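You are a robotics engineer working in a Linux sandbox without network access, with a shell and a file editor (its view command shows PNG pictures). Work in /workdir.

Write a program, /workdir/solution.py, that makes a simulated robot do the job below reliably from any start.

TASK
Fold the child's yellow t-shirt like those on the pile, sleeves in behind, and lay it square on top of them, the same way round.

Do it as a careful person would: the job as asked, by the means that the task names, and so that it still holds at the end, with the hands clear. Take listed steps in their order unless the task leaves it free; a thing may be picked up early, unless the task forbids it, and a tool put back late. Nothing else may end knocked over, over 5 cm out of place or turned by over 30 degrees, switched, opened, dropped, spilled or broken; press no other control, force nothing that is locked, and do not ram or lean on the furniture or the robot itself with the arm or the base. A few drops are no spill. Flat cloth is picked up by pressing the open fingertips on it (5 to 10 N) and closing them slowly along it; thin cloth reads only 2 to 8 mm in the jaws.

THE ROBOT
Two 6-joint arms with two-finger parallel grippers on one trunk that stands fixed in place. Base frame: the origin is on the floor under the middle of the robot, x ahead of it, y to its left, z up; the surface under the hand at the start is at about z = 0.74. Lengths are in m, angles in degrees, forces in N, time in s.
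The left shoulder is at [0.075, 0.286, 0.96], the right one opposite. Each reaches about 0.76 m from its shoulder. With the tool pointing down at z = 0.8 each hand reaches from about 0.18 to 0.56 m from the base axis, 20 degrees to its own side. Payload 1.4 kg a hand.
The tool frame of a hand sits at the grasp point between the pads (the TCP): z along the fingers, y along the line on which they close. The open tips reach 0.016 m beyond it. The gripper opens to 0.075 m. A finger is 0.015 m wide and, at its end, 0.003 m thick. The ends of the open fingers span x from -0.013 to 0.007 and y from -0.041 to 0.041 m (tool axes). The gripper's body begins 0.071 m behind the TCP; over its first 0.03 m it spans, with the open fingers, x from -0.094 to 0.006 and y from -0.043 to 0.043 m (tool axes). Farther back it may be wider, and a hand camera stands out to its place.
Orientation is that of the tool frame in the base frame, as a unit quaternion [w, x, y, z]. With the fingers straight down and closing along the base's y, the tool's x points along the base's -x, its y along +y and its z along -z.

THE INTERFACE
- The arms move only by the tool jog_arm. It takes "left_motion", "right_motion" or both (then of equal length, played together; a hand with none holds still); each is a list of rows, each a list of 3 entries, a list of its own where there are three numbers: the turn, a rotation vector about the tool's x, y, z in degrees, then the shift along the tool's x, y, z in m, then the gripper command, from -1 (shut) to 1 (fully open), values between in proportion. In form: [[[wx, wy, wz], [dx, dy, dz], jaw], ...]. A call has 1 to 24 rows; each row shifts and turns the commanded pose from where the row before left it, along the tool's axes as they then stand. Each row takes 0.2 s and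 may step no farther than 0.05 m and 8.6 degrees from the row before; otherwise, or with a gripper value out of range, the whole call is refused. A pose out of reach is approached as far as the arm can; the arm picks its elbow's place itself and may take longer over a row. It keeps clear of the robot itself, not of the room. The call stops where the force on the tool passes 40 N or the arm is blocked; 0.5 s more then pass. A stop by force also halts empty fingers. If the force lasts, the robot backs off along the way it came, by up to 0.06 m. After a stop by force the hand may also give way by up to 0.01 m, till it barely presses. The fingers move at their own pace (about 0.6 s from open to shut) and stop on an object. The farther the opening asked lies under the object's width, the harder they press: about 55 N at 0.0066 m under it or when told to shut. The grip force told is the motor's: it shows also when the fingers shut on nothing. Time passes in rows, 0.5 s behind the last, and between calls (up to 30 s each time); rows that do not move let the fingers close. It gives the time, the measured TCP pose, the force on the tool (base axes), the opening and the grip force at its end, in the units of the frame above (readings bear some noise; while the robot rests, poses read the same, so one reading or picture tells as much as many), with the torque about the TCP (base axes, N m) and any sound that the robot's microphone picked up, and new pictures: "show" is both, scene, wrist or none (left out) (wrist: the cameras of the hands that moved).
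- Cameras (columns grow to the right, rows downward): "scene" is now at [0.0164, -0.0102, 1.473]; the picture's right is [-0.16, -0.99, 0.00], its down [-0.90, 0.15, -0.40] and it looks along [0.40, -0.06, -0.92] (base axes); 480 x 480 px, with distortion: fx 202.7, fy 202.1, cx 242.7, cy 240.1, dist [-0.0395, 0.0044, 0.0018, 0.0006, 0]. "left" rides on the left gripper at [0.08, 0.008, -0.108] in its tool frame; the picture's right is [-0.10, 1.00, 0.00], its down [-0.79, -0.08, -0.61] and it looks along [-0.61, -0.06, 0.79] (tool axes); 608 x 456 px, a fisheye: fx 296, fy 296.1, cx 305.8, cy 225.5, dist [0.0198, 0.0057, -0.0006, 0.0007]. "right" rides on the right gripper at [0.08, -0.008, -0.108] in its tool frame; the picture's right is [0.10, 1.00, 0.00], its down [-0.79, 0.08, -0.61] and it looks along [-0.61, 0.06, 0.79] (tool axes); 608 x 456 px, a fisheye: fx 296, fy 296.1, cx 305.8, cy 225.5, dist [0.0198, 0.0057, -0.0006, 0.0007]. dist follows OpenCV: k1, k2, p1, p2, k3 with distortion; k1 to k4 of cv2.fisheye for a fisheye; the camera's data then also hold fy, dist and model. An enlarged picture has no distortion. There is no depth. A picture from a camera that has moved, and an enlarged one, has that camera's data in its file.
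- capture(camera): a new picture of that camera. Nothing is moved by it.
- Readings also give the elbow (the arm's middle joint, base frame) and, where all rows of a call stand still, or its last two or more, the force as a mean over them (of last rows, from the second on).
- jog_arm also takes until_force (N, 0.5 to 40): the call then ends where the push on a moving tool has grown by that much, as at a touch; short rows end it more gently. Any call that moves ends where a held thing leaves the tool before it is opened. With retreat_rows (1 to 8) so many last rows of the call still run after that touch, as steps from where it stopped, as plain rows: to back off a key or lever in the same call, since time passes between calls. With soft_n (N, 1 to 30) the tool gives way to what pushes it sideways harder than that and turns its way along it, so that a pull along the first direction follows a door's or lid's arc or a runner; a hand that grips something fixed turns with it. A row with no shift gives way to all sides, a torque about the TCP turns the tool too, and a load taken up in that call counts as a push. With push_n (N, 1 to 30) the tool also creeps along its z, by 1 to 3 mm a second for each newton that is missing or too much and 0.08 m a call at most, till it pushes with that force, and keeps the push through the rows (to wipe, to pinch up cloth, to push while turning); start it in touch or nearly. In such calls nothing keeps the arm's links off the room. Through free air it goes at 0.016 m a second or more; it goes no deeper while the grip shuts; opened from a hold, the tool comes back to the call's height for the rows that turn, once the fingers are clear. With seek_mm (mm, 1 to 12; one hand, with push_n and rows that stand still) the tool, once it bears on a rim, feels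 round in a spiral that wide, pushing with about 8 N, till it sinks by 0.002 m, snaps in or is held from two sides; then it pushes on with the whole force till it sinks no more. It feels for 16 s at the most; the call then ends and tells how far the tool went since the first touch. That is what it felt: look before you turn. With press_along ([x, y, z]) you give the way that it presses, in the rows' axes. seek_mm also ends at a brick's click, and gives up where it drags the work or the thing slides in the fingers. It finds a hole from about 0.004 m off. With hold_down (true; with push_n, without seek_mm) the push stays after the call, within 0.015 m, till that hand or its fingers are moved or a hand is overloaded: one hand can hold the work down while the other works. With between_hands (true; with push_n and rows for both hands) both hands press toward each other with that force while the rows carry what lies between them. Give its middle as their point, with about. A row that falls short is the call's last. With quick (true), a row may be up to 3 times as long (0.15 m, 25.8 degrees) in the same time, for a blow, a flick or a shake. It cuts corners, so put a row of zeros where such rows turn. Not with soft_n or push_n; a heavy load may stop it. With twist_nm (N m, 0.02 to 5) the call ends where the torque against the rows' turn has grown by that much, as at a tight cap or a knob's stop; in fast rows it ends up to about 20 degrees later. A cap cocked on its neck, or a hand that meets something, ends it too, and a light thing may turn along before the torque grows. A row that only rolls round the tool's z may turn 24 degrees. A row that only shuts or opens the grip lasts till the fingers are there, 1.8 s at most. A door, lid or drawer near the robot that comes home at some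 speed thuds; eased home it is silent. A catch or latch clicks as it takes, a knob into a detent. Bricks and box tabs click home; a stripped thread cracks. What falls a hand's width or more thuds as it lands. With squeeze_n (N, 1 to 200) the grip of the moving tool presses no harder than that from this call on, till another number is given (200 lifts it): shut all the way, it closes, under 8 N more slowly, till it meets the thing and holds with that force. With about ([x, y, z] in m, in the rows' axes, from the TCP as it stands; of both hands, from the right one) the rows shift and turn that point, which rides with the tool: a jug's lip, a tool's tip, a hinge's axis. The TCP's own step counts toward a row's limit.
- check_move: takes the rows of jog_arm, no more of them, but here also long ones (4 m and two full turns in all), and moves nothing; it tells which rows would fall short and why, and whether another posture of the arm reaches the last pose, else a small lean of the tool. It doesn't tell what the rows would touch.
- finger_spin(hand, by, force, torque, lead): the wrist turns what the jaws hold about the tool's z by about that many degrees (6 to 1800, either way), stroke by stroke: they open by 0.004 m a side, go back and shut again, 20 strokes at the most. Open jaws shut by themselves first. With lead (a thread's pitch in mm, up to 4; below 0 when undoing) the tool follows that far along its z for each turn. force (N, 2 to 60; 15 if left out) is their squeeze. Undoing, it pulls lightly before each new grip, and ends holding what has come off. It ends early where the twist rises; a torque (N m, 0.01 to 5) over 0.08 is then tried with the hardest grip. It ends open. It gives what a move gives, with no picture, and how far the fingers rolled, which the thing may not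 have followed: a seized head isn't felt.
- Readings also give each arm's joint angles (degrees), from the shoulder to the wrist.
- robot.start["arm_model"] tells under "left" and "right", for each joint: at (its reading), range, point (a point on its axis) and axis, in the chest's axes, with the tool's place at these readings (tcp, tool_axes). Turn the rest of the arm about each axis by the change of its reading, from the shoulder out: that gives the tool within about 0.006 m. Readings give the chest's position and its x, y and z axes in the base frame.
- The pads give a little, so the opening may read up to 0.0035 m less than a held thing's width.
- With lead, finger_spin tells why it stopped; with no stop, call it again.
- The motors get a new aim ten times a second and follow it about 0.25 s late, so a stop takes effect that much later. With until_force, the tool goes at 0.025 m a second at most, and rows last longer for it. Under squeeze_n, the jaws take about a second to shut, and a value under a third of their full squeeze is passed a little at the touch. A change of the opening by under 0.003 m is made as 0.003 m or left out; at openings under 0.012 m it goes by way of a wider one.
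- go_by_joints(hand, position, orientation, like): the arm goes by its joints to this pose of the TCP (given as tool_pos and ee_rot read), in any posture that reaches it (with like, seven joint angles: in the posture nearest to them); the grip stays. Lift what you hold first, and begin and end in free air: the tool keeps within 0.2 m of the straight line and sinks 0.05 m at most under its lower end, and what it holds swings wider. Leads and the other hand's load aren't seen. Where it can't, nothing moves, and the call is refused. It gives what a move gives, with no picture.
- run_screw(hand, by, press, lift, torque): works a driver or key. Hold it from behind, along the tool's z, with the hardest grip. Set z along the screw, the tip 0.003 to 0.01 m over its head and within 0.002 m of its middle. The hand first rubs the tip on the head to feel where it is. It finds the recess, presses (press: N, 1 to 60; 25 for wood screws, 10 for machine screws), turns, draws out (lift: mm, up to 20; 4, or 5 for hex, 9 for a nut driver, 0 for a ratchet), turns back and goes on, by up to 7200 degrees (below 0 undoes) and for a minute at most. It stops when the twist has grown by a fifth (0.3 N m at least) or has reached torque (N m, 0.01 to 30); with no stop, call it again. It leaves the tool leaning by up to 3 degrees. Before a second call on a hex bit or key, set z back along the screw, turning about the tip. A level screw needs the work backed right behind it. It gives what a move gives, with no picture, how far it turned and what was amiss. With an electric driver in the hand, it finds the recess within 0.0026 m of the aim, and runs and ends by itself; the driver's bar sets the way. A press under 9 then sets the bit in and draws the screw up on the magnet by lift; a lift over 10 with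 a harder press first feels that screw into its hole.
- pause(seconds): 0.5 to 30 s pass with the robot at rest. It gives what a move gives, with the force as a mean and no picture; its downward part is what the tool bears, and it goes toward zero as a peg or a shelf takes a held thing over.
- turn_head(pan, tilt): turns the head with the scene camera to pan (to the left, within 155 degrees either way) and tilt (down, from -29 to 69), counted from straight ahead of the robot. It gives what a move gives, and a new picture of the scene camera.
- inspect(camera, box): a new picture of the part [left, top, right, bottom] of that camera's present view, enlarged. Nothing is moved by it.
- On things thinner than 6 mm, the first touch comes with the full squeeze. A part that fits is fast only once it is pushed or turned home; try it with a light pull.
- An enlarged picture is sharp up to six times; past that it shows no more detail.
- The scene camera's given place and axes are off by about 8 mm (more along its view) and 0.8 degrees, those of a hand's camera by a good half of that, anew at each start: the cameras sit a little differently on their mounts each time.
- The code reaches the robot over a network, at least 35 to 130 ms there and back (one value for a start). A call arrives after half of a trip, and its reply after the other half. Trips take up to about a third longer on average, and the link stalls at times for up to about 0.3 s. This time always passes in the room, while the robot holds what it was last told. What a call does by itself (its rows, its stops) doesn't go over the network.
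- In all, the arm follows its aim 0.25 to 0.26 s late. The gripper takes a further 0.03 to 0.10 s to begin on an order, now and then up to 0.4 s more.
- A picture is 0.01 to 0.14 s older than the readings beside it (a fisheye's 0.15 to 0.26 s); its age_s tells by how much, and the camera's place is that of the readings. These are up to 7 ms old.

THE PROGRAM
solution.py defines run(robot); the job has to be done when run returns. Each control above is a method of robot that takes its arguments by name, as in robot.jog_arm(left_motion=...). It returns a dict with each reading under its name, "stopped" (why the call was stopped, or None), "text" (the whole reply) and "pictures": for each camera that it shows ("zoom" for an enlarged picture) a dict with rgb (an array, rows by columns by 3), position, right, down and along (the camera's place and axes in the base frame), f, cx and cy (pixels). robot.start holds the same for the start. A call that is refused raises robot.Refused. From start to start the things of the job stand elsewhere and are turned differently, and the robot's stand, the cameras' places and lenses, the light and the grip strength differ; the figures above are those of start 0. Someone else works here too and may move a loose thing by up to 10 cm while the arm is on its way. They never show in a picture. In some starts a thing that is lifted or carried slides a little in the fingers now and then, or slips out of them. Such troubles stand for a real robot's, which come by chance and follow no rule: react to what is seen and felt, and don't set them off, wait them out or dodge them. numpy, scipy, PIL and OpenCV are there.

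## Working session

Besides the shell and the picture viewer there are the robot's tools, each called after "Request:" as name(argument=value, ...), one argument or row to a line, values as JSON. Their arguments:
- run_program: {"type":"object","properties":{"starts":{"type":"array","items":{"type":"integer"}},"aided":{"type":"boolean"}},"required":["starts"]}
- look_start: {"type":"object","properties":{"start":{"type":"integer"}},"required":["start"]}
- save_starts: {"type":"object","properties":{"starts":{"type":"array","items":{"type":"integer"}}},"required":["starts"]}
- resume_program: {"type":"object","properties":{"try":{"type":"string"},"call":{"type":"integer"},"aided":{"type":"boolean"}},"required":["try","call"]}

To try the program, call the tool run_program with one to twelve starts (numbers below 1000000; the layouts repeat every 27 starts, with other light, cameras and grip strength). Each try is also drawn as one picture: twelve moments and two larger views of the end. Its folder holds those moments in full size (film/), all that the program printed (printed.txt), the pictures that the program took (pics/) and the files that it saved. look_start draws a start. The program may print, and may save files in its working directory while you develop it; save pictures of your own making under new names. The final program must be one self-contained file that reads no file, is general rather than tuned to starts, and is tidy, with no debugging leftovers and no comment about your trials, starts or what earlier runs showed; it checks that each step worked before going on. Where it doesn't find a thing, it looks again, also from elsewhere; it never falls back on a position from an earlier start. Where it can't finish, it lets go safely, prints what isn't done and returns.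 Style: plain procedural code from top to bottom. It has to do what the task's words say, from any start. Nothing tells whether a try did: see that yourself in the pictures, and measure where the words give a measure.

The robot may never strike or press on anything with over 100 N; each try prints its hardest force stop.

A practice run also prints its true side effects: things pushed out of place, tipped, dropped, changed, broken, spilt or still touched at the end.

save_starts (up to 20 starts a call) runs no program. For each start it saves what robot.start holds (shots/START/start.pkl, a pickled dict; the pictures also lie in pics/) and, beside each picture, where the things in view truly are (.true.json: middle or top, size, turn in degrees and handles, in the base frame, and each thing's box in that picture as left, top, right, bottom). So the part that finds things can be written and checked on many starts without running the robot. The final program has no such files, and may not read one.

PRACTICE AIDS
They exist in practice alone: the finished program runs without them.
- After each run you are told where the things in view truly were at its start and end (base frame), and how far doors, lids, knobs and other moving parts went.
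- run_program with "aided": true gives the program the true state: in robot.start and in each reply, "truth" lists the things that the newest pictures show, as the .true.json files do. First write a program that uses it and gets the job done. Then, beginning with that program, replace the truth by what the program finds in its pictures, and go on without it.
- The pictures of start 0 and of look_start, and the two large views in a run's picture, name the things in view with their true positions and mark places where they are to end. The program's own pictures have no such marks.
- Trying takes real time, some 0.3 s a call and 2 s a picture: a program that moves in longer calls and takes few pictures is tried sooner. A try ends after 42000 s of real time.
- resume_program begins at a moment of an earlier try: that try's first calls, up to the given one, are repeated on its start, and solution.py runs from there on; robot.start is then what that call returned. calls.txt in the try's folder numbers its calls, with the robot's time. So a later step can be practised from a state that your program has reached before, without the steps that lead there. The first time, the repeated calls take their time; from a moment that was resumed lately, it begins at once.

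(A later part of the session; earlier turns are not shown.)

View /tmp/a.png

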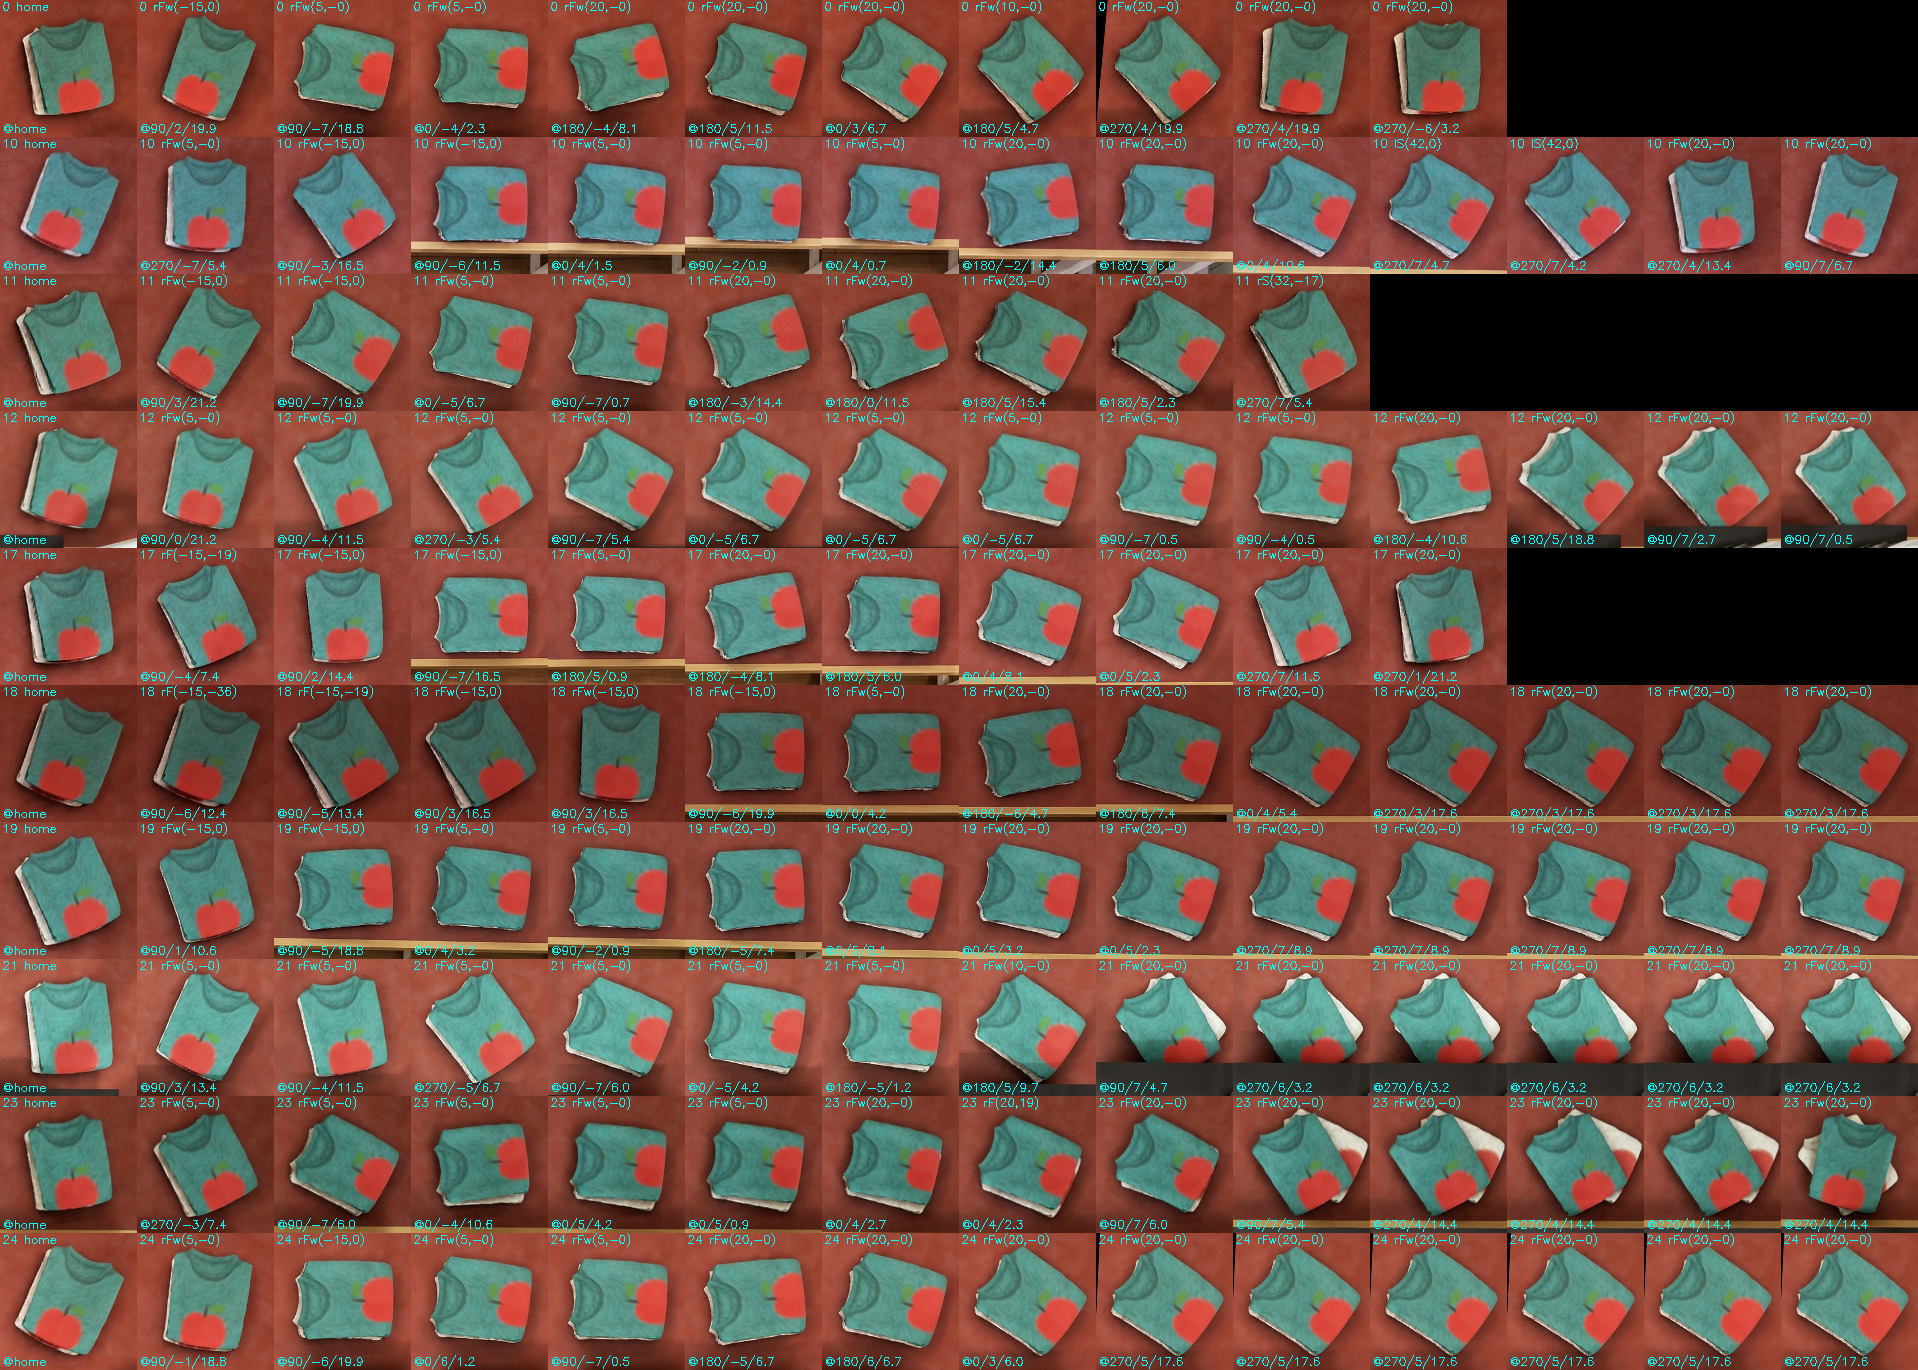

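```bash
cd /workdir && sed -n 360,575p dev/main.py
```

```text
    masks, top = colours(camera), TABLE + 0.006
    patch = largest(from_above(camera, masks["yellow"], top))
    points = GRID[patch]
    if len(points) * CELL**2 < 0.05:
        return None
    middle = points.mean(0)
    heading = LANE + wrap(bearing(np.linalg.svd(points - middle, full_matrices=False)[2][0]) - LANE, 180)
    along, across = np.array(axes(heading)) @ (points - middle).T
    stations = np.linspace(along.min() + 0.03, along.max() - 0.06, 9)
    sides = np.array([np.percentile(across[np.abs(along - s) < 0.01], [1, 99]) for s in stations])
    slope, offset = np.polyfit(stations, sides.mean(1), 1)
    middle, heading = middle + offset * axes(heading)[1], heading + np.degrees(slope)
    along = (points - middle) @ axes(heading)[0]
    hem, length = middle + np.percentile(along, 1) * axes(heading)[0], np.ptp(np.percentile(along, [1, 99.9]))
    motif = patch & from_above(camera, masks["red"], top)
    return {"hem": hem, "heading": heading, "length": length, "widths": np.ptp(sides, axis=1),
            "points": points, "colour": "yellow", "edges": distances(patch & ~motif), "levels": [TABLE, top]}


def footprint(camera, colour, top):
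    """Place and size of a folded shirt. The red motif lies at its folded end."""
    masks = colours(camera)
    labels = cv2.connectedComponents(masks[colour].astype(np.uint8))[1]
    mask = labels == 1 + np.bincount(labels[largest(masks["red"], hull=True)], minlength=2)[1:].argmax()
    cloth = from_above(camera, mask, top)
    patch = largest(cloth, hull=True) & largest(from_above(camera, mask, top - 0.014), hull=True)
    points = GRID[patch]
    if not 0.03 < len(points) * CELL**2 < 0.075:
        return None
    dx, dy = np.gradient(cv2.GaussianBlur(patch.astype(float), (0, 0), 3))
    square = np.angle(np.sum((dx + 1j * dy)**4), deg=True) / 4
    to_collar = bearing(GRID[patch & cloth].mean(0) - points.mean(0))
    heading = wrap(to_collar + wrap(square - to_collar, 90))
    frame = np.array(axes(heading))
    low, high = np.percentile(points @ frame.T, [0.5, 99.5], axis=0)
    length, width = high - low + 0.021  # the rounded edges lie outside the flat top
    return {"place": np.r_[(low + high) / 2 @ frame, heading], "length": length, "width": width,
            "colour": colour, "edges": distances(from_above(camera, mask, top - 0.008)), "levels": [top - 0.008]}


def find_pile(camera):
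    return footprint(camera, "teal", PILE_TOP)


def find_loaded_pile(camera):
    return footprint(camera, "either", PILE_TOP + 0.008)


def find_table(camera):
    """Distances from the edge of the table top."""
    return distances(from_above(camera, largest(colours(camera)["red"], hull=True), TABLE))


def look(robot, middle=(0.45, -0.1), radius=0.72):
    """An enlarged scene picture of a stretch of the table."""
    corners = [at(np.add(middle, (dx, dy)), TABLE) for dx in (-0.3, 0.3) for dy in (-radius, radius)]
    pixels = pixels_of(now["scene"], np.array(corners))
    half = min(np.ptp(pixels, axis=0).max() / 2, 239)
    centre = np.clip((pixels.min(0) + pixels.max(0)) / 2, half, 479 - half)
    box = [int(a) for a in (*(centre - half), *(centre + half))]
    return robot.inspect(camera="scene", box=box)["pictures"]["zoom"]


def turn_head(robot, pan, tilt):
    now.update(robot.turn_head(pan=pan, tilt=tilt))
    now["scene"] = now["pictures"]["scene"]


def search(robot, finder, name, *near):
    """Look where the thing should be, then over the whole table from three sides."""
    found = finder(look(robot, *near))
    if found is None:
        for pan, tilt in ((-25, 52), (25, 52), (0, 60)):
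            turn_head(robot, pan, tilt)
            found = finder(look(robot)) or found
    if found is None:
        raise Unfinished(f"the {name} can't be made out")
    return found


def hand_error(robot, hand, garment):
    """How far the hand truly lies from its reading (shift, turn), judged by the garment's
    edges in its own camera. None if they aren't where the scene camera saw them."""
    camera = robot.capture(camera=hand)["pictures"][hand]
    tool, origin, rays = pose(hand)[0], np.array(camera["position"]), edge_rays(camera, garment["colour"])

    def misfit(error, rays):
        turn = Rotation.from_rotvec(error[3:])
        eye, turned = tool + error[:3] + turn.apply(origin - tool), turn.apply(rays)
        gaps = [distance_at(garment["edges"], meet(eye, turned, z)) for z in garment["levels"]]
        return np.min(gaps, 0) * np.abs(rays[:, 2])**1.5 * 1000

    error, usual = np.zeros(6), np.array([0.012, 0.012, 0.006, 0.05, 0.05, 0.05])
    for gate, scale in ((30, 4), (10, 1.5), (4, 1)):
        near = rays[np.abs(misfit(error, rays)) < gate] if len(rays) else rays
        if len(near) < 80:
            return None
        error = least_squares(lambda e: np.r_[misfit(e, near), np.tile(e / usual, len(near) // 12)], error,
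                              loss="soft_l1", f_scale=scale, x_scale=usual).x
    now["fit"] = hand, error, len(near) / len(rays), np.median(np.abs(misfit(error, near)))
    if len(near) < 0.5 * len(rays) or np.linalg.norm(error[:3]) > 0.045 or np.linalg.norm(error[3:]) > 0.2:
        return None
    return error[:2], Rotation.from_rotvec(error[3:]).as_matrix()


# ---------------------------------------------------------------- cloth

def pinch(robot, grips, opening, rolls):
    """Press the open fingertips on the cloth and close them, till both its layers are held.
    rolls are the sideways leans that bring each hand's fingertips truly level."""
    for attempt in range(4):
        high, low = {}, {}
        for hand, (xy, yaw, tilt) in grips.items():
            level = tipped(np.clip(rolls[hand], -7, 7), yaw + 90) @ aim(yaw, tilt)
            high[hand], low[hand] = ((at(xy, TABLE + above) - level @ TIP, level, opening) for above in (0.03, 0.009))
        if attempt:
            move(robot, high)
        move(robot, high, low, step=0.03)
        before = {hand: pose(hand) for hand in grips}
        down = -np.mean([turn[2] for _, turn in before.values()], axis=0)
        rows = [row(w) for w in [opening] * 5 + list(np.linspace(opening, 0, 4))]
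        if not jog(robot, dict.fromkeys(grips, rows), push_n=T['push'] + min(attempt, 2), press_along=down.tolist()):
            set_jaws(robot, grips, 0)
        least = BOTH_LAYERS if attempt < 3 else EMPTY
        grips = {hand: grips[hand] for hand in grips if not least <= now[hand + "_grip_width"] < 0.015}
        if not grips:
            return
        for hand in grips:  # a hand is drawn toward the finger that bears harder: raise that one
            rolls[hand] += np.clip((pose(hand)[0] - before[hand][0]) @ before[hand][1][:, 1] * 400, -4, 4)
        set_jaws(robot, grips, opening)
        opening = min(opening + 0.008, FULL)
    raise Unfinished("the fingers get no hold of the cloth")


def take(robot, garment, wanted, opening, likely=None):
    """Take hold as wanted, {hand: (spots, yaw, tilt)}. Gives {hand: (true xy, yaw, the hand's
    shift from its reading)}, or None if the garment isn't where it was seen and no shift is likely."""
    grips = {hand: pinching(hand, *wanted[hand]) for hand in wanted}
    reach_over(robot, {hand: tips_at(hand, at(xy, TABLE + 0.08), aim(yaw, tilt), opening)
                       for hand, (xy, yaw, tilt) in grips.items()})
    rolls, held = {}, {}
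    for hand, (spots, yaw, tilt) in wanted.items():
        shift, skew = hand_error(robot, hand, garment) or (likely, np.eye(3))
        if shift is None:
            return None
        xy, yaw, _ = grips[hand] = pinching(hand, [xy - shift for xy in spots], yaw, tilt)
        rolls[hand] = -T['level'] * np.degrees(np.arcsin(skew[2, :2] @ axes(yaw)[1]))
        held[hand] = xy + shift, yaw, shift
    pinch(robot, grips, opening, rolls)
    return held


def carry_cloth(robot, *keys, step, **options):
    move(robot, *keys, step=step, **options)
    if min(now[hand + "_grip_width"] for hand in HANDS) < EMPTY:
        raise Unfinished("the shirt slipped out of the fingers")


def take_fold_line(robot):
    """Take the open shirt at both ends of its left fold line. Gives the shirt and the holds."""
    for _ in range(3):
        shirt = search(robot, find_shirt, "open yellow shirt")
        heading, (along, across) = shirt["heading"], axes(shirt["heading"])
        near = [shirt["hem"] + (0.035 + 0.005 * i) * along + T['vn'] * across for i in range(4)]
        far = [shirt["hem"] + (T['uf'] - 0.01 * i) * along + T['vf'] * across for i in range(7)]
        held = take(robot, shirt, {"right": (near, heading, 0)}, 0.05)
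        if held:
            # The right wrist leans out of the left arm's way.
            position = pose("right")[0] + at(0.015 * along - 0.015 * across, 0.04)
            move(robot, {"right": reaching("right", position, aim(held["right"][1], 30, 90), 0)}, step=0.03)
            return shirt, held | take(robot, shirt, {"left": (far, heading, 33)}, 0.05, likely=held["right"][2])
        stand_aside(robot)
    raise Unfinished("the shirt isn't where it was seen")


def fold_sleeves(robot):
    """Lift the shirt by its left fold line and lay it crosswise as a strip, sleeves behind."""
    shirt, held = take_fold_line(robot)
    span = np.linalg.norm(held["left"][0] - held["right"][0]) + 0.004
    swing = {hand: held[hand][1] - shirt["heading"] for hand in HANDS}
    lane, lane_left = axes(LANE)
    end = np.array([max(T['lane'], shirt["hem"][0] + 0.075), 0.035]) + 0.035 * lane + 0.095 * lane_left

    def hold(xy, heading, height, tilt=20, extra=0.0, opening=0.0):
        along, across = axes(heading)
        return {"right": reaching("right", at(xy, TABLE + height), aim(heading + swing["right"]), opening),
                "left": reaching("left", at(xy + span * along - extra * across, TABLE + height + extra),
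                                 aim(heading + swing["left"], tilt), opening)}

    def over_lane(out, height, extra=0.0, opening=0.0):
        return hold(end - out * lane_left, LANE, height, extra=extra, opening=opening)

    top, turning, out, extra = 0.37, T['hrev'], T['back'], T['more']
    heading = shirt["heading"] + 17
    start = held["left"][0] - (span + 0.03) * axes(heading)[0]
    carry_cloth(robot, hold(start, heading, 0.10, 33), hold(np.array([0.25, start[1] / 2 - 0.04]), 25, 0.2, 33),
                hold(np.array([0.26, -0.08]), 35, 0.31, 33), hold(np.array([0.27, -0.09]), 50, 0.36, 30),
                hold(np.array([0.30, -0.04]), 70, top, 25), over_lane(0, top, extra / 2), step=0.035)
    # Going out lays down the lower sleeve; coming back covers it and turns the other one under.
    carry_cloth(robot, *[over_lane(out * s, top + (turning - top) * s, extra) for s in (1 / 3, 2 / 3, 1)], step=0.033)
    carry_cloth(robot, *[over_lane(out + (0.02 - out) * s, turning + (0.035 - turning) * s, extra * (1 - s))
                         for s in (1 / 3, 2 / 3, 1)], over_lane(0, 0.028), step=0.03)
    set_jaws(robot, HANDS, 0.03)
    move(robot, over_lane(-0.02, 0.045, opening=0.03), over_lane(-0.025, 0.12, opening=0.03))
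    stand_aside(robot)


def look_at_strip(robot):
    return search(robot, find_strip, "shirt with its sleeves folded in", (0.4, 0.2), 0.36)


def fold_onto_pile(robot, pile):
    """Take the strip by both edges at its middle and draw it over its hem onto the pile."""
    for _ in range(3):
        strip = look_at_strip(robot)
        heading, (along, across) = strip["heading"], axes(strip["heading"])
```

```bash
cd /workdir && cat dev/wrap.py dev/x1.py dev/pl.py dev/plan.py dev/h.py dev/mk.py; python3 dev/pl.py 29 21 23 | cut -c1-220 | head -90
```

```text
# ---- dev wrapper
import sys, time, traceback
np.set_printoptions(precision=3, suppress=True, linewidth=200)
T0 = time.time()
def note(*a):
    with open('log.txt', 'a') as f: print(*a, file=f)
class Proxy:
    def __init__(s, r): s.r = r; s.start = r.start; s.Refused = r.Refused; s.n = 0
    def __getattr__(s, name):
        def call(**k):
            f = sys._getframe(1); names = []
            while f and f.f_code.co_name != 'run': names.append(f.f_code.co_name); f = f.f_back
            names = [a for a in names if a not in ('jog', 'try_move', 'move', '<dictcomp>', 'w')]
            before = {h: pose(h) for h in HANDS}
            r = getattr(s.r, name)(**k); s.n += 1
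            t = f"#{s.n} {name} {'<'.join(names[:3])} t={r.get('time_s')} real={time.time()-T0:.0f}" + (f" STOP={r['stopped']}" if r.get('stopped') else '')
            if name == 'pause': t += ''.join(f"\n     {h[0]} p={np.array(r[h+'_tool_pos'])} F={r[h+'_force']}" for h in HANDS)
            if name == 'jog_arm':
                for h in HANDS:
                    if h + '_motion' not in k: continue
                    p, R = before[h]
                    for w, d, j in k[h + '_motion']: p = p + R @ d; R = R @ Rotation.from_rotvec(w, degrees=True).as_matrix()
                    q = np.array(r[h + '_tool_pos'])
                    t += f"\n     {h[0]} p={q} e={((q-p)*1000).round()} rot={np.degrees(Rotation.from_matrix(Rotation.from_quat(np.roll(r[h+'_ee_rot'],-1)).as_matrix()@R.T).as_rotvec()).round()} F={r[h+'_force']} w={r[h+'_grip_width']*1000:.1f}"
                if 'short' in r['text']: t += '\n     TEXT ' + ' | '.join(l for l in r['text'].split('\n') if 'short' in l)[:300]
            note(t); return r
        return call
def spy(name, show):
    f = globals()[name]
    def w(*a, **k):
        r = f(*a, **k); note('   >', name, show(r, a)); return r
    globals()[name] = w
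brief = lambda r, a: r and {k: np.round(v, 3).tolist() for k, v in r.items() if k not in ('edges', 'points', 'levels', 'colour')}
for _n in ('find_shirt', 'find_strip', 'find_pile', 'find_loaded_pile'): spy(_n, brief)
spy('hand_error', lambda r, a: (a[1], 'ok' if r else 'BAD', now.get('fit') and ((now['fit'][1][:3]*1000).round(), np.degrees(now['fit'][1][3:]).round(1), np.round(now['fit'][2:], 2))))
def _pp(r, a):
    size, pile, way, face, offset, length = a[1:7]; f = way[2][:, 2]
    now['last'] = pile['place'].copy(), face, offset, length
    return r, f"{way[1][0]}{'F' if way[2][0,0]>0.5 else 'S'}{'w' if way[3] else ''}({np.degrees(np.arcsin(f[0])):.0f},{np.degrees(np.arcsin(f[1])):.0f})@{face:.0f}/{offset*100:.0f}/{length*100:.1f}"
spy('push_pile', _pp)
def _lp(r, a):
    if 'last' not in now: return r['place']
    p, face, off, L = now.pop('last'); want = slid(p, face, off, L); e = r['place'] - want
    return r['place'], 'err n,t,deg', (np.array(axes(want[2] + face)) @ e[:2] * 1000).round(), round(e[2], 1)
spy('look_at_pile', _lp)
job = run
def run(robot):
    n = which(robot); T.update(VAR.get(n, {})); note('variant', n, VAR.get(n))
    robot = Proxy(robot)
    try: job(robot)
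    except Exception as e:
        note('FAIL', traceback.format_exc()[-900:]); print('FAIL', e)
    try: look(robot, (0.42, -0.35), 0.45)
    except Exception: pass
    note('END', now['time_s'], round(time.time() - T0))

def run(robot):
    now.update(robot.start, left_asked=FULL, right_asked=FULL)
    turn_head(robot, 0, 60)
    stand_aside(robot)
    shirt = search(robot, find_shirt, "shirt")
    a, b = axes(shirt["heading"]); xy = shirt["hem"] + 0.18 * a - 0.12 * b
    take(robot, shirt, {"left": ([xy, xy + 0.03 * b, xy + 0.06 * b], -40, 10)}, 0.05, likely=(np.zeros(2)))
    x = [reaching("left", at(xy + 0.08 * b, 0.84), aim(-30), 0), reaching("left", np.array([0.48, 0.2, 0.86]), aim(0), 0), reaching("left", np.array([0.48, 0.36, 0.78]), aim(0), 0)]
    try_move(robot, *[{"left": k} for k in x], step=0.049)
    jog(robot, {"left": [row(0.04)]})
    stand_aside(robot)
    home = search(robot, find_pile, "pile", (0.42, -0.45), 0.36)
    hem = np.array([max(0.375, shirt["hem"][0] + 0.075), 0.035]); a, b = axes(LANE); d = GRID - hem
    note('HEM', hem)
    pile = bring_pile(robot, home, {"hem": hem, "heading": LANE, "edges": distances((d @ a > 0) & (d @ a < 0.43) & (abs(d @ b) < 0.095))})
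    note('BROUGHT', pile['place'] - np.r_[hem - (T['gap'] + home['length'] / 2) * a, LANE]); T['loaded'] = True
    return_pile(robot, home, pile, find_pile)

import sys,re,glob
from tv import runs
for d in runs(int(sys.argv[1])):
    if len(sys.argv)>2 and d.split('start')[1] not in sys.argv[2:]: continue
    print('==',d.split('/')[-1]); fit=''; flags=''
    for l in open(d+'/log.txt'):
        l=l.replace('np.float64','').replace('array','').replace("'",'').strip()
        if 'STOP' in l: flags+=' STOP'+l.split()[0]
        if 'TEXT' in l: flags+=' short'
        if '> hand_error' in l: fit=re.sub(r'\s+',' ',re.sub(r'[(),]','',l[14:]))[:64]
        if '> push_pile' in l: print('  ',re.sub(r'[(,] ',' ',l[13:-1]).replace('True ',''),fit.split(' ',1)[1],flags,end=' '); flags=''
        if '> look_at_pile' in l: print(re.sub(r'\s+',' ',re.sub(r'[(),]','',l[15:]).replace('err ntdeg','E')))
        if 'BROUGHT' in l or 'Unfinished' in l and 'raise' not in l or l.startswith('END'): print('  ',l,flags)
# planner-only simulation with noise
import sys,time; sys.path.insert(0,'/workdir/dev')
import numpy as np, main as M
from dry2 import homeof
from geo import truthof,trueframe
np.set_printoptions(precision=3,suppress=True,linewidth=200)
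noise=float(sys.argv[1]); rng=np.random.default_rng(int(noise*100)); tot=[]
import os; M.T.update(eval(os.environ.get('T','{}')))
def sim(n):
    c,u,v=trueframe(truthof(n)['yellow t-shirt']); mid,hd=homeof(n)
    hem=np.array([max(M.T['lane'],c[0]+0.075),0.035])+rng.normal(0,0.012,2)*noise; lane=M.LANE+rng.normal(0,3)*noise
    P={'place':np.r_[mid,hd],'length':0.229,'width':0.189}; home=dict(P); ops=[]; st={'strip':True}
    a,b=M.axes(lane); d=M.GRID-hem
    strip=(d@a>0)&(d@a<0.43)&(abs(d@b)<0.095); table=(M.GRID[...,0]>c[0]-0.03)&(M.GRID[...,1]>mid[1]-0.2)
    M.look=lambda *a:None; M.find_table=lambda _:M.distances(table)
    M.search=lambda *a:{'place':P['place']+rng.normal(0,1,3)*[0.001,0.001,0.5]*noise}
    def push(robot,size,pile,way,face,offset,length,likely):
        e=rng.normal(0,1,4)*noise
        L=max(length+0.005*e[0],0); end=face%180==0
        p=np.array(M.slid(P['place'],face,offset+(0 if way[3] else 0.005*e[1]*np.exp(L*8)),L))
        if way[3]: p[2]+=(4 if end else 2.5)*e[2]
        p[:2]+=(0.002+(0.08 if end else 0.04)*L)*e[3]*M.axes(p[2]+face)[1]; P['place']=p
        f=way[2][:,2]; ops.append(f"[{M.now['value']:.1f}]{way[1][0]}{'F' if way[2][0,0]>0.5 else 'S'}{'w' if way[3] else ''}({np.degrees(np.arcsin(f[0])):.0f},{np.degrees(np.arcsin(f[1])):.0f})@{face:.0f}/{offset*100:.0f}/{length*100:.1f}>{p[0]*100:.0f},{p[1]*100:.0f},{p[2]:.0f}"); return True
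    M.push_pile=push; t=time.time(); k=0
    try:
        pile=M.bring_pile(None,home,{'hem':hem,'heading':lane,'edges':M.distances(strip)}); k=len(ops); ops.append('\n      |'); st['strip']=False
        M.return_pile(None,home,pile,M.find_loaded_pile)
    except M.Unfinished as e: ops.append('UNFINISHED '+str(e))
    tot.append((k,len(ops)-k-1))
    print(n,home['place'].round(2),k,len(ops)-k-1,f'{time.time()-t:.0f}s',' '.join(ops) if '-v' in sys.argv or 'UNF' in ops[-1] else '')
for n in [int(a) for a in sys.argv[2:] if a[0]!='-'] or range(27): sim(n)
print(np.mean(tot,0),np.max(tot,0))
import resource; print(resource.getrusage(0).ru_maxrss//1024,"MB")
s=open('/workdir/dev/main.py').read()
def rep(a,b,n=1):
    global s
    assert s.count(a)>=1,a
    s=s.replace(a,b) if n==0 else s.replace(a,b,n)
def between(a,b,new):
    global s
    i=s.index(a); j=s.index(b,i); s=s[:i]+new+s[j:]
def done(): open('/workdir/dev/main.py','w').write(s)
import sys,pickle,glob
sig={}
for f in glob.glob('shots/*/start.pkl'):
    d=pickle.load(open(f,'rb')); sig[tuple(d['left_tool_pos'][:2]+d['right_tool_pos'][:2])]=int(f.split('/')[1])
src=''.join(open(f).read() for f in sys.argv[1:])
src+=f"\nSIG={sig}\ndef which(robot):\n    d=robot.start; k=np.array(d['left_tool_pos'][:2]+d['right_tool_pos'][:2])\n    return min((np.abs(np.array(a)-k).sum(),b) for a,b in SIG.items())[1]\n"
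open('solution.py','w').write(src)
== 029_start21
   rFw(5,-0)@90/3/13.4 ok [15. 9. 15.] [ 5. 0.8 -0.2] [0.99 0.77]  [ 0.355 -0.26 -26.434] E [-10. -3.] -2.2
   rFw(5,-0)@90/-4/11.5 ok [18. 9. 13.] [ 3.7 4.8 -1.4] [0.99 0.61]  [ 0.374 -0.164 10.925] E [-15. 1.] 2.7
   rFw(5,-0)@270/-5/6.7 ok [ 15. -16. 12.] [-3.2 2.6 -1.2] [0.99 0.61]  [ 0.394 -0.212 35.476] E [-15. 2.] -0.6
   rFw(5,-0)@90/-7/6.0 ok [ 8. 5. 16.] [ 0.4 2.8 -0.1] [1. 0.81]  [ 0.353 -0.184 67.839] E [-9. 6.] 0.8
   rFw(5,-0)@0/-5/4.2 ok [ 9. 2. 11.] [4.7 0.5 0.3] [0.97 0.73]  [ 0.358 -0.148 80.353] E [-5. 5.] -3.8
   rFw(5,-0)@180/-5/1.2 ok [ 4. -13. 5.] [-2.3 -2.8 -2. ] [1. 0.64]  [ 0.359 -0.157 84.182] E [-3. 2.] -0.9
   BROUGHT [ 0.    -0.008 -0.818] 
[ 0.359 -0.157 84.284]
   rFw(10,-0)@180/5/9.7 ok [ 6. -15. 13.] [-1. 0.4 -1.5] [1. 0.75]  [ 0.325 -0.232 54.731] E [-13. -4.] 8.4
   rFw(20,-0)@90/7/4.7 ok [13. -7. 14.] [ 6. 1.6 -0.9] [0.97 0.81]  [ 0.274 -0.188 25.519] E [17. 12.] -4.2
   rFw(20,-0)@270/6/3.2 ok [ 9. -14. 12.] [-3. -1.6 -1.1] [0.91 0.85]  short short short short [ 0.275 -0.188 25.426] E [-31. -3.] 14.2
   rFw(20,-0)@270/6/3.2 ok [ 10. -12. 11.] [-3.6 -0.6 -1.2] [0.92 0.76]  short short short short [ 0.275 -0.188 25.04 ] E [-31. -4.] 13.9
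   rFw(20,-0)@270/6/3.2 ok [12. -9. 6.] [-5.2 -0. -1.5] [0.94 0.87]  short short short short [ 0.275 -0.188 25.507] E [-31. -4.] 14.7
   rFw(20,-0)@270/6/3.2 ok [ 9. -12. 10.] [-3.9 -0.9 -1.2] [0.9 0.8]  short short short short [ 0.275 -0.188 24.796] E [-31. -4.] 13.5
   rFw(20,-0)@270/6/3.2 ok [ 12. -10. 8.] [-4.5 0.2 -1.4] [0.9 0.78]  short short short short [ 0.275 -0.188 25.488] E [-31. -4.] 14.9
   rFw(20,-0)@270/6/3.2 ok [ 10. -12. 10.] [-3.7 -0.5 -1.1] [0.89 0.67]  short short short short [ 0.275 -0.188 25.041] E [-31. -4.] 13.8
   rFw(20,-0)@270/6/3.2 ok [ 12. -10. 8.] [-4.4 0. -1.3] [0.9 0.82]  short short short short [ 0.275 -0.188 25.513] E [-31. -4.] 14.7
   rFw(20,-0)@270/6/3.2 ok [ 9. -10. 8.] [-4.6 -1. -1.2] [0.95 0.72]  short short short short [ 0.275 -0.188 25.48 ] E [-31. -4.] 14.2
   rFw(20,-0)@270/6/3.2 ok [ 10. -10. 9.] [-4.3 -0.7 -1.1] [0.94 0.82]  short short short short [ 0.275 -0.188 24.784] E [-31. -4.] 13.6
   rFw(20,-0)@270/6/3.2 ok [13. -8. 7.] [-5.4 0.6 -1.5] [0.9 0.72]  short short short short [ 0.275 -0.188 25.219] E [-31. -4.] 14.7
   rFw(20,-0)@270/6/3.2 ok [ 8. -11. 9.] [-4.1 -1.5 -1.2] [0.91 0.77]  short short short short [ 0.275 -0.188 25.245] E [-31. -4.] 14.3
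   rFw(20,-0)@270/6/3.2 ok [ 9. -13. 12.] [-3.5 -0.9 -1.2] [0.91 0.73]  short short short short [ 0.275 -0.188 25.44 ] E [-31. -4.] 14.4
   rFw(20,-0)@270/6/3.2 ok [ 9. -11. 8.] [-4.4 -1.3 -1.2] [0.9 0.79]  short short short short [ 0.275 -0.188 25.48 ] E [-31. -4.] 14.3
   rFw(20,-0)@270/6/3.2 ok [10. -9. 7.] [-5.2 -0.6 -1.4] [0.93 0.78]  short short short short [ 0.275 -0.188 25.042] E [-31. -4.] 13.8
   <run_path>.Unfinished: the pile doesnt come to its place 
   END 403.5 1486 
== 029_start23
   rFw(5,-0)@270/-3/7.4 ok [ -0. -22. 5.] [-1.4 7.9 -1. ] [0.97 0.57]  [ 0.368 -0.308 27.235] E [-19. 3.] 1.1
   rFw(5,-0)@90/-7/6.0 ok [-9. 19. 3.] [ 1.1 6.7 -1.2] [0.98 0.88]  [ 0.341 -0.268 61.437] E [-14. -4.] 3.6
   rFw(5,-0)@0/-4/10.6 ok [-4. 22. -2.] [ 4.8 3. -0.4] [0.97 0.77]  [ 0.344 -0.184 96.29 ] E [-17. 23.] 6.2
   rFw(5,-0)@0/5/4.2 ok [-4. 14. -1.] [ 2.4 6. -1. ] [0.98 0.65]  [ 0.348 -0.152 84.466] E [-10. -4.] 4.0
   rFw(5,-0)@0/5/0.9 ok [-7. 11. -3.] [ 1.3 6.1 -1. ] [0.98 0.67]  [ 0.349 -0.15 81.577] E [-7. -1.] 0.7
   BROUGHT [-0.01  -0.003 -3.423] 
[ 0.349 -0.15 81.818]
   rFw(20,-0)@0/4/2.7 ok [-4. 13. -2.] [ 3.2 4.9 -1.2] [0.99 0.73]  [ 0.357 -0.13 77.634] E [-6. -5.] 4.6
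   rF(20,19)@0/4/2.3 ok [-4. 6. -1.] [ 2.8 3.5 -0.6] [0.97 0.91]  [ 0.364 -0.104 66.814] E [4. 1.] -3.4
   rFw(20,-0)@90/7/6.0 ok [-10. -5. 0.] [ 3.2 7.2 -0.3] [1. 0.81]  [ 0.359 -0.098 61.275] E [-49. -15.] 25.1
   rFw(20,-0)@90/7/5.4 ok [-7. -5. 2.] [ 2.8 7. -0.4] [0.98 0.88]  [ 0.328 -0.066 31.141] E [-8. -5.] -2.8
   rFw(20,-0)@270/4/14.4 ok [ 8. -31. 2.] [-4.5 3. -2.1] [0.98 0.72]  short short short short [ 0.329 -0.066 31.28 ] E [-132. -50.] 42.1
   rFw(20,-0)@270/4/14.4 ok [ 6. -31. 2.] [-4.4 2.4 -1.9] [0.99 0.71]  short short short short [ 0.329 -0.066 31.436] E [-131. -50.] 42.1
   rFw(20,-0)@270/4/14.4 ok [ 8. -34. 2.] [-3.1 3.1 -1.6] [0.99 0.68]  short short short short [ 0.329 -0.066 31.279] E [-131. -50.] 41.8
   rFw(20,-0)@270/4/14.4 ok [ 6. -28. 1.] [-5.4 2.7 -1.9] [0.98 0.64]  short [ 0.326 -0.181 -13.976] E [-17. -32.] -3.3
   rFw(20,-0)@90/-7/4.7 ok [-2. 17. 2.] [ 2.4 7.2 -1.3] [0.99 0.85]  [ 0.33 -0.143 -7.314] E [-9. -1.] -17.6
   rFw(20,-0)@270/-3/11.5 ok [ 3. -22. 3.] [-5. 3.4 -2.2] [0.98 0.64]  [ 0.338 -0.237 18.824] E [-18. 4.] 1.0
   rFw(20,-0)@270/6/1.9 ok [ -0. -24. 5.] [-1.9 5.5 -1.7] [0.99 0.76]  [ 0.336 -0.262 6.533] E [ 5. -8.] -4.0
   END 323.8 1320 
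```

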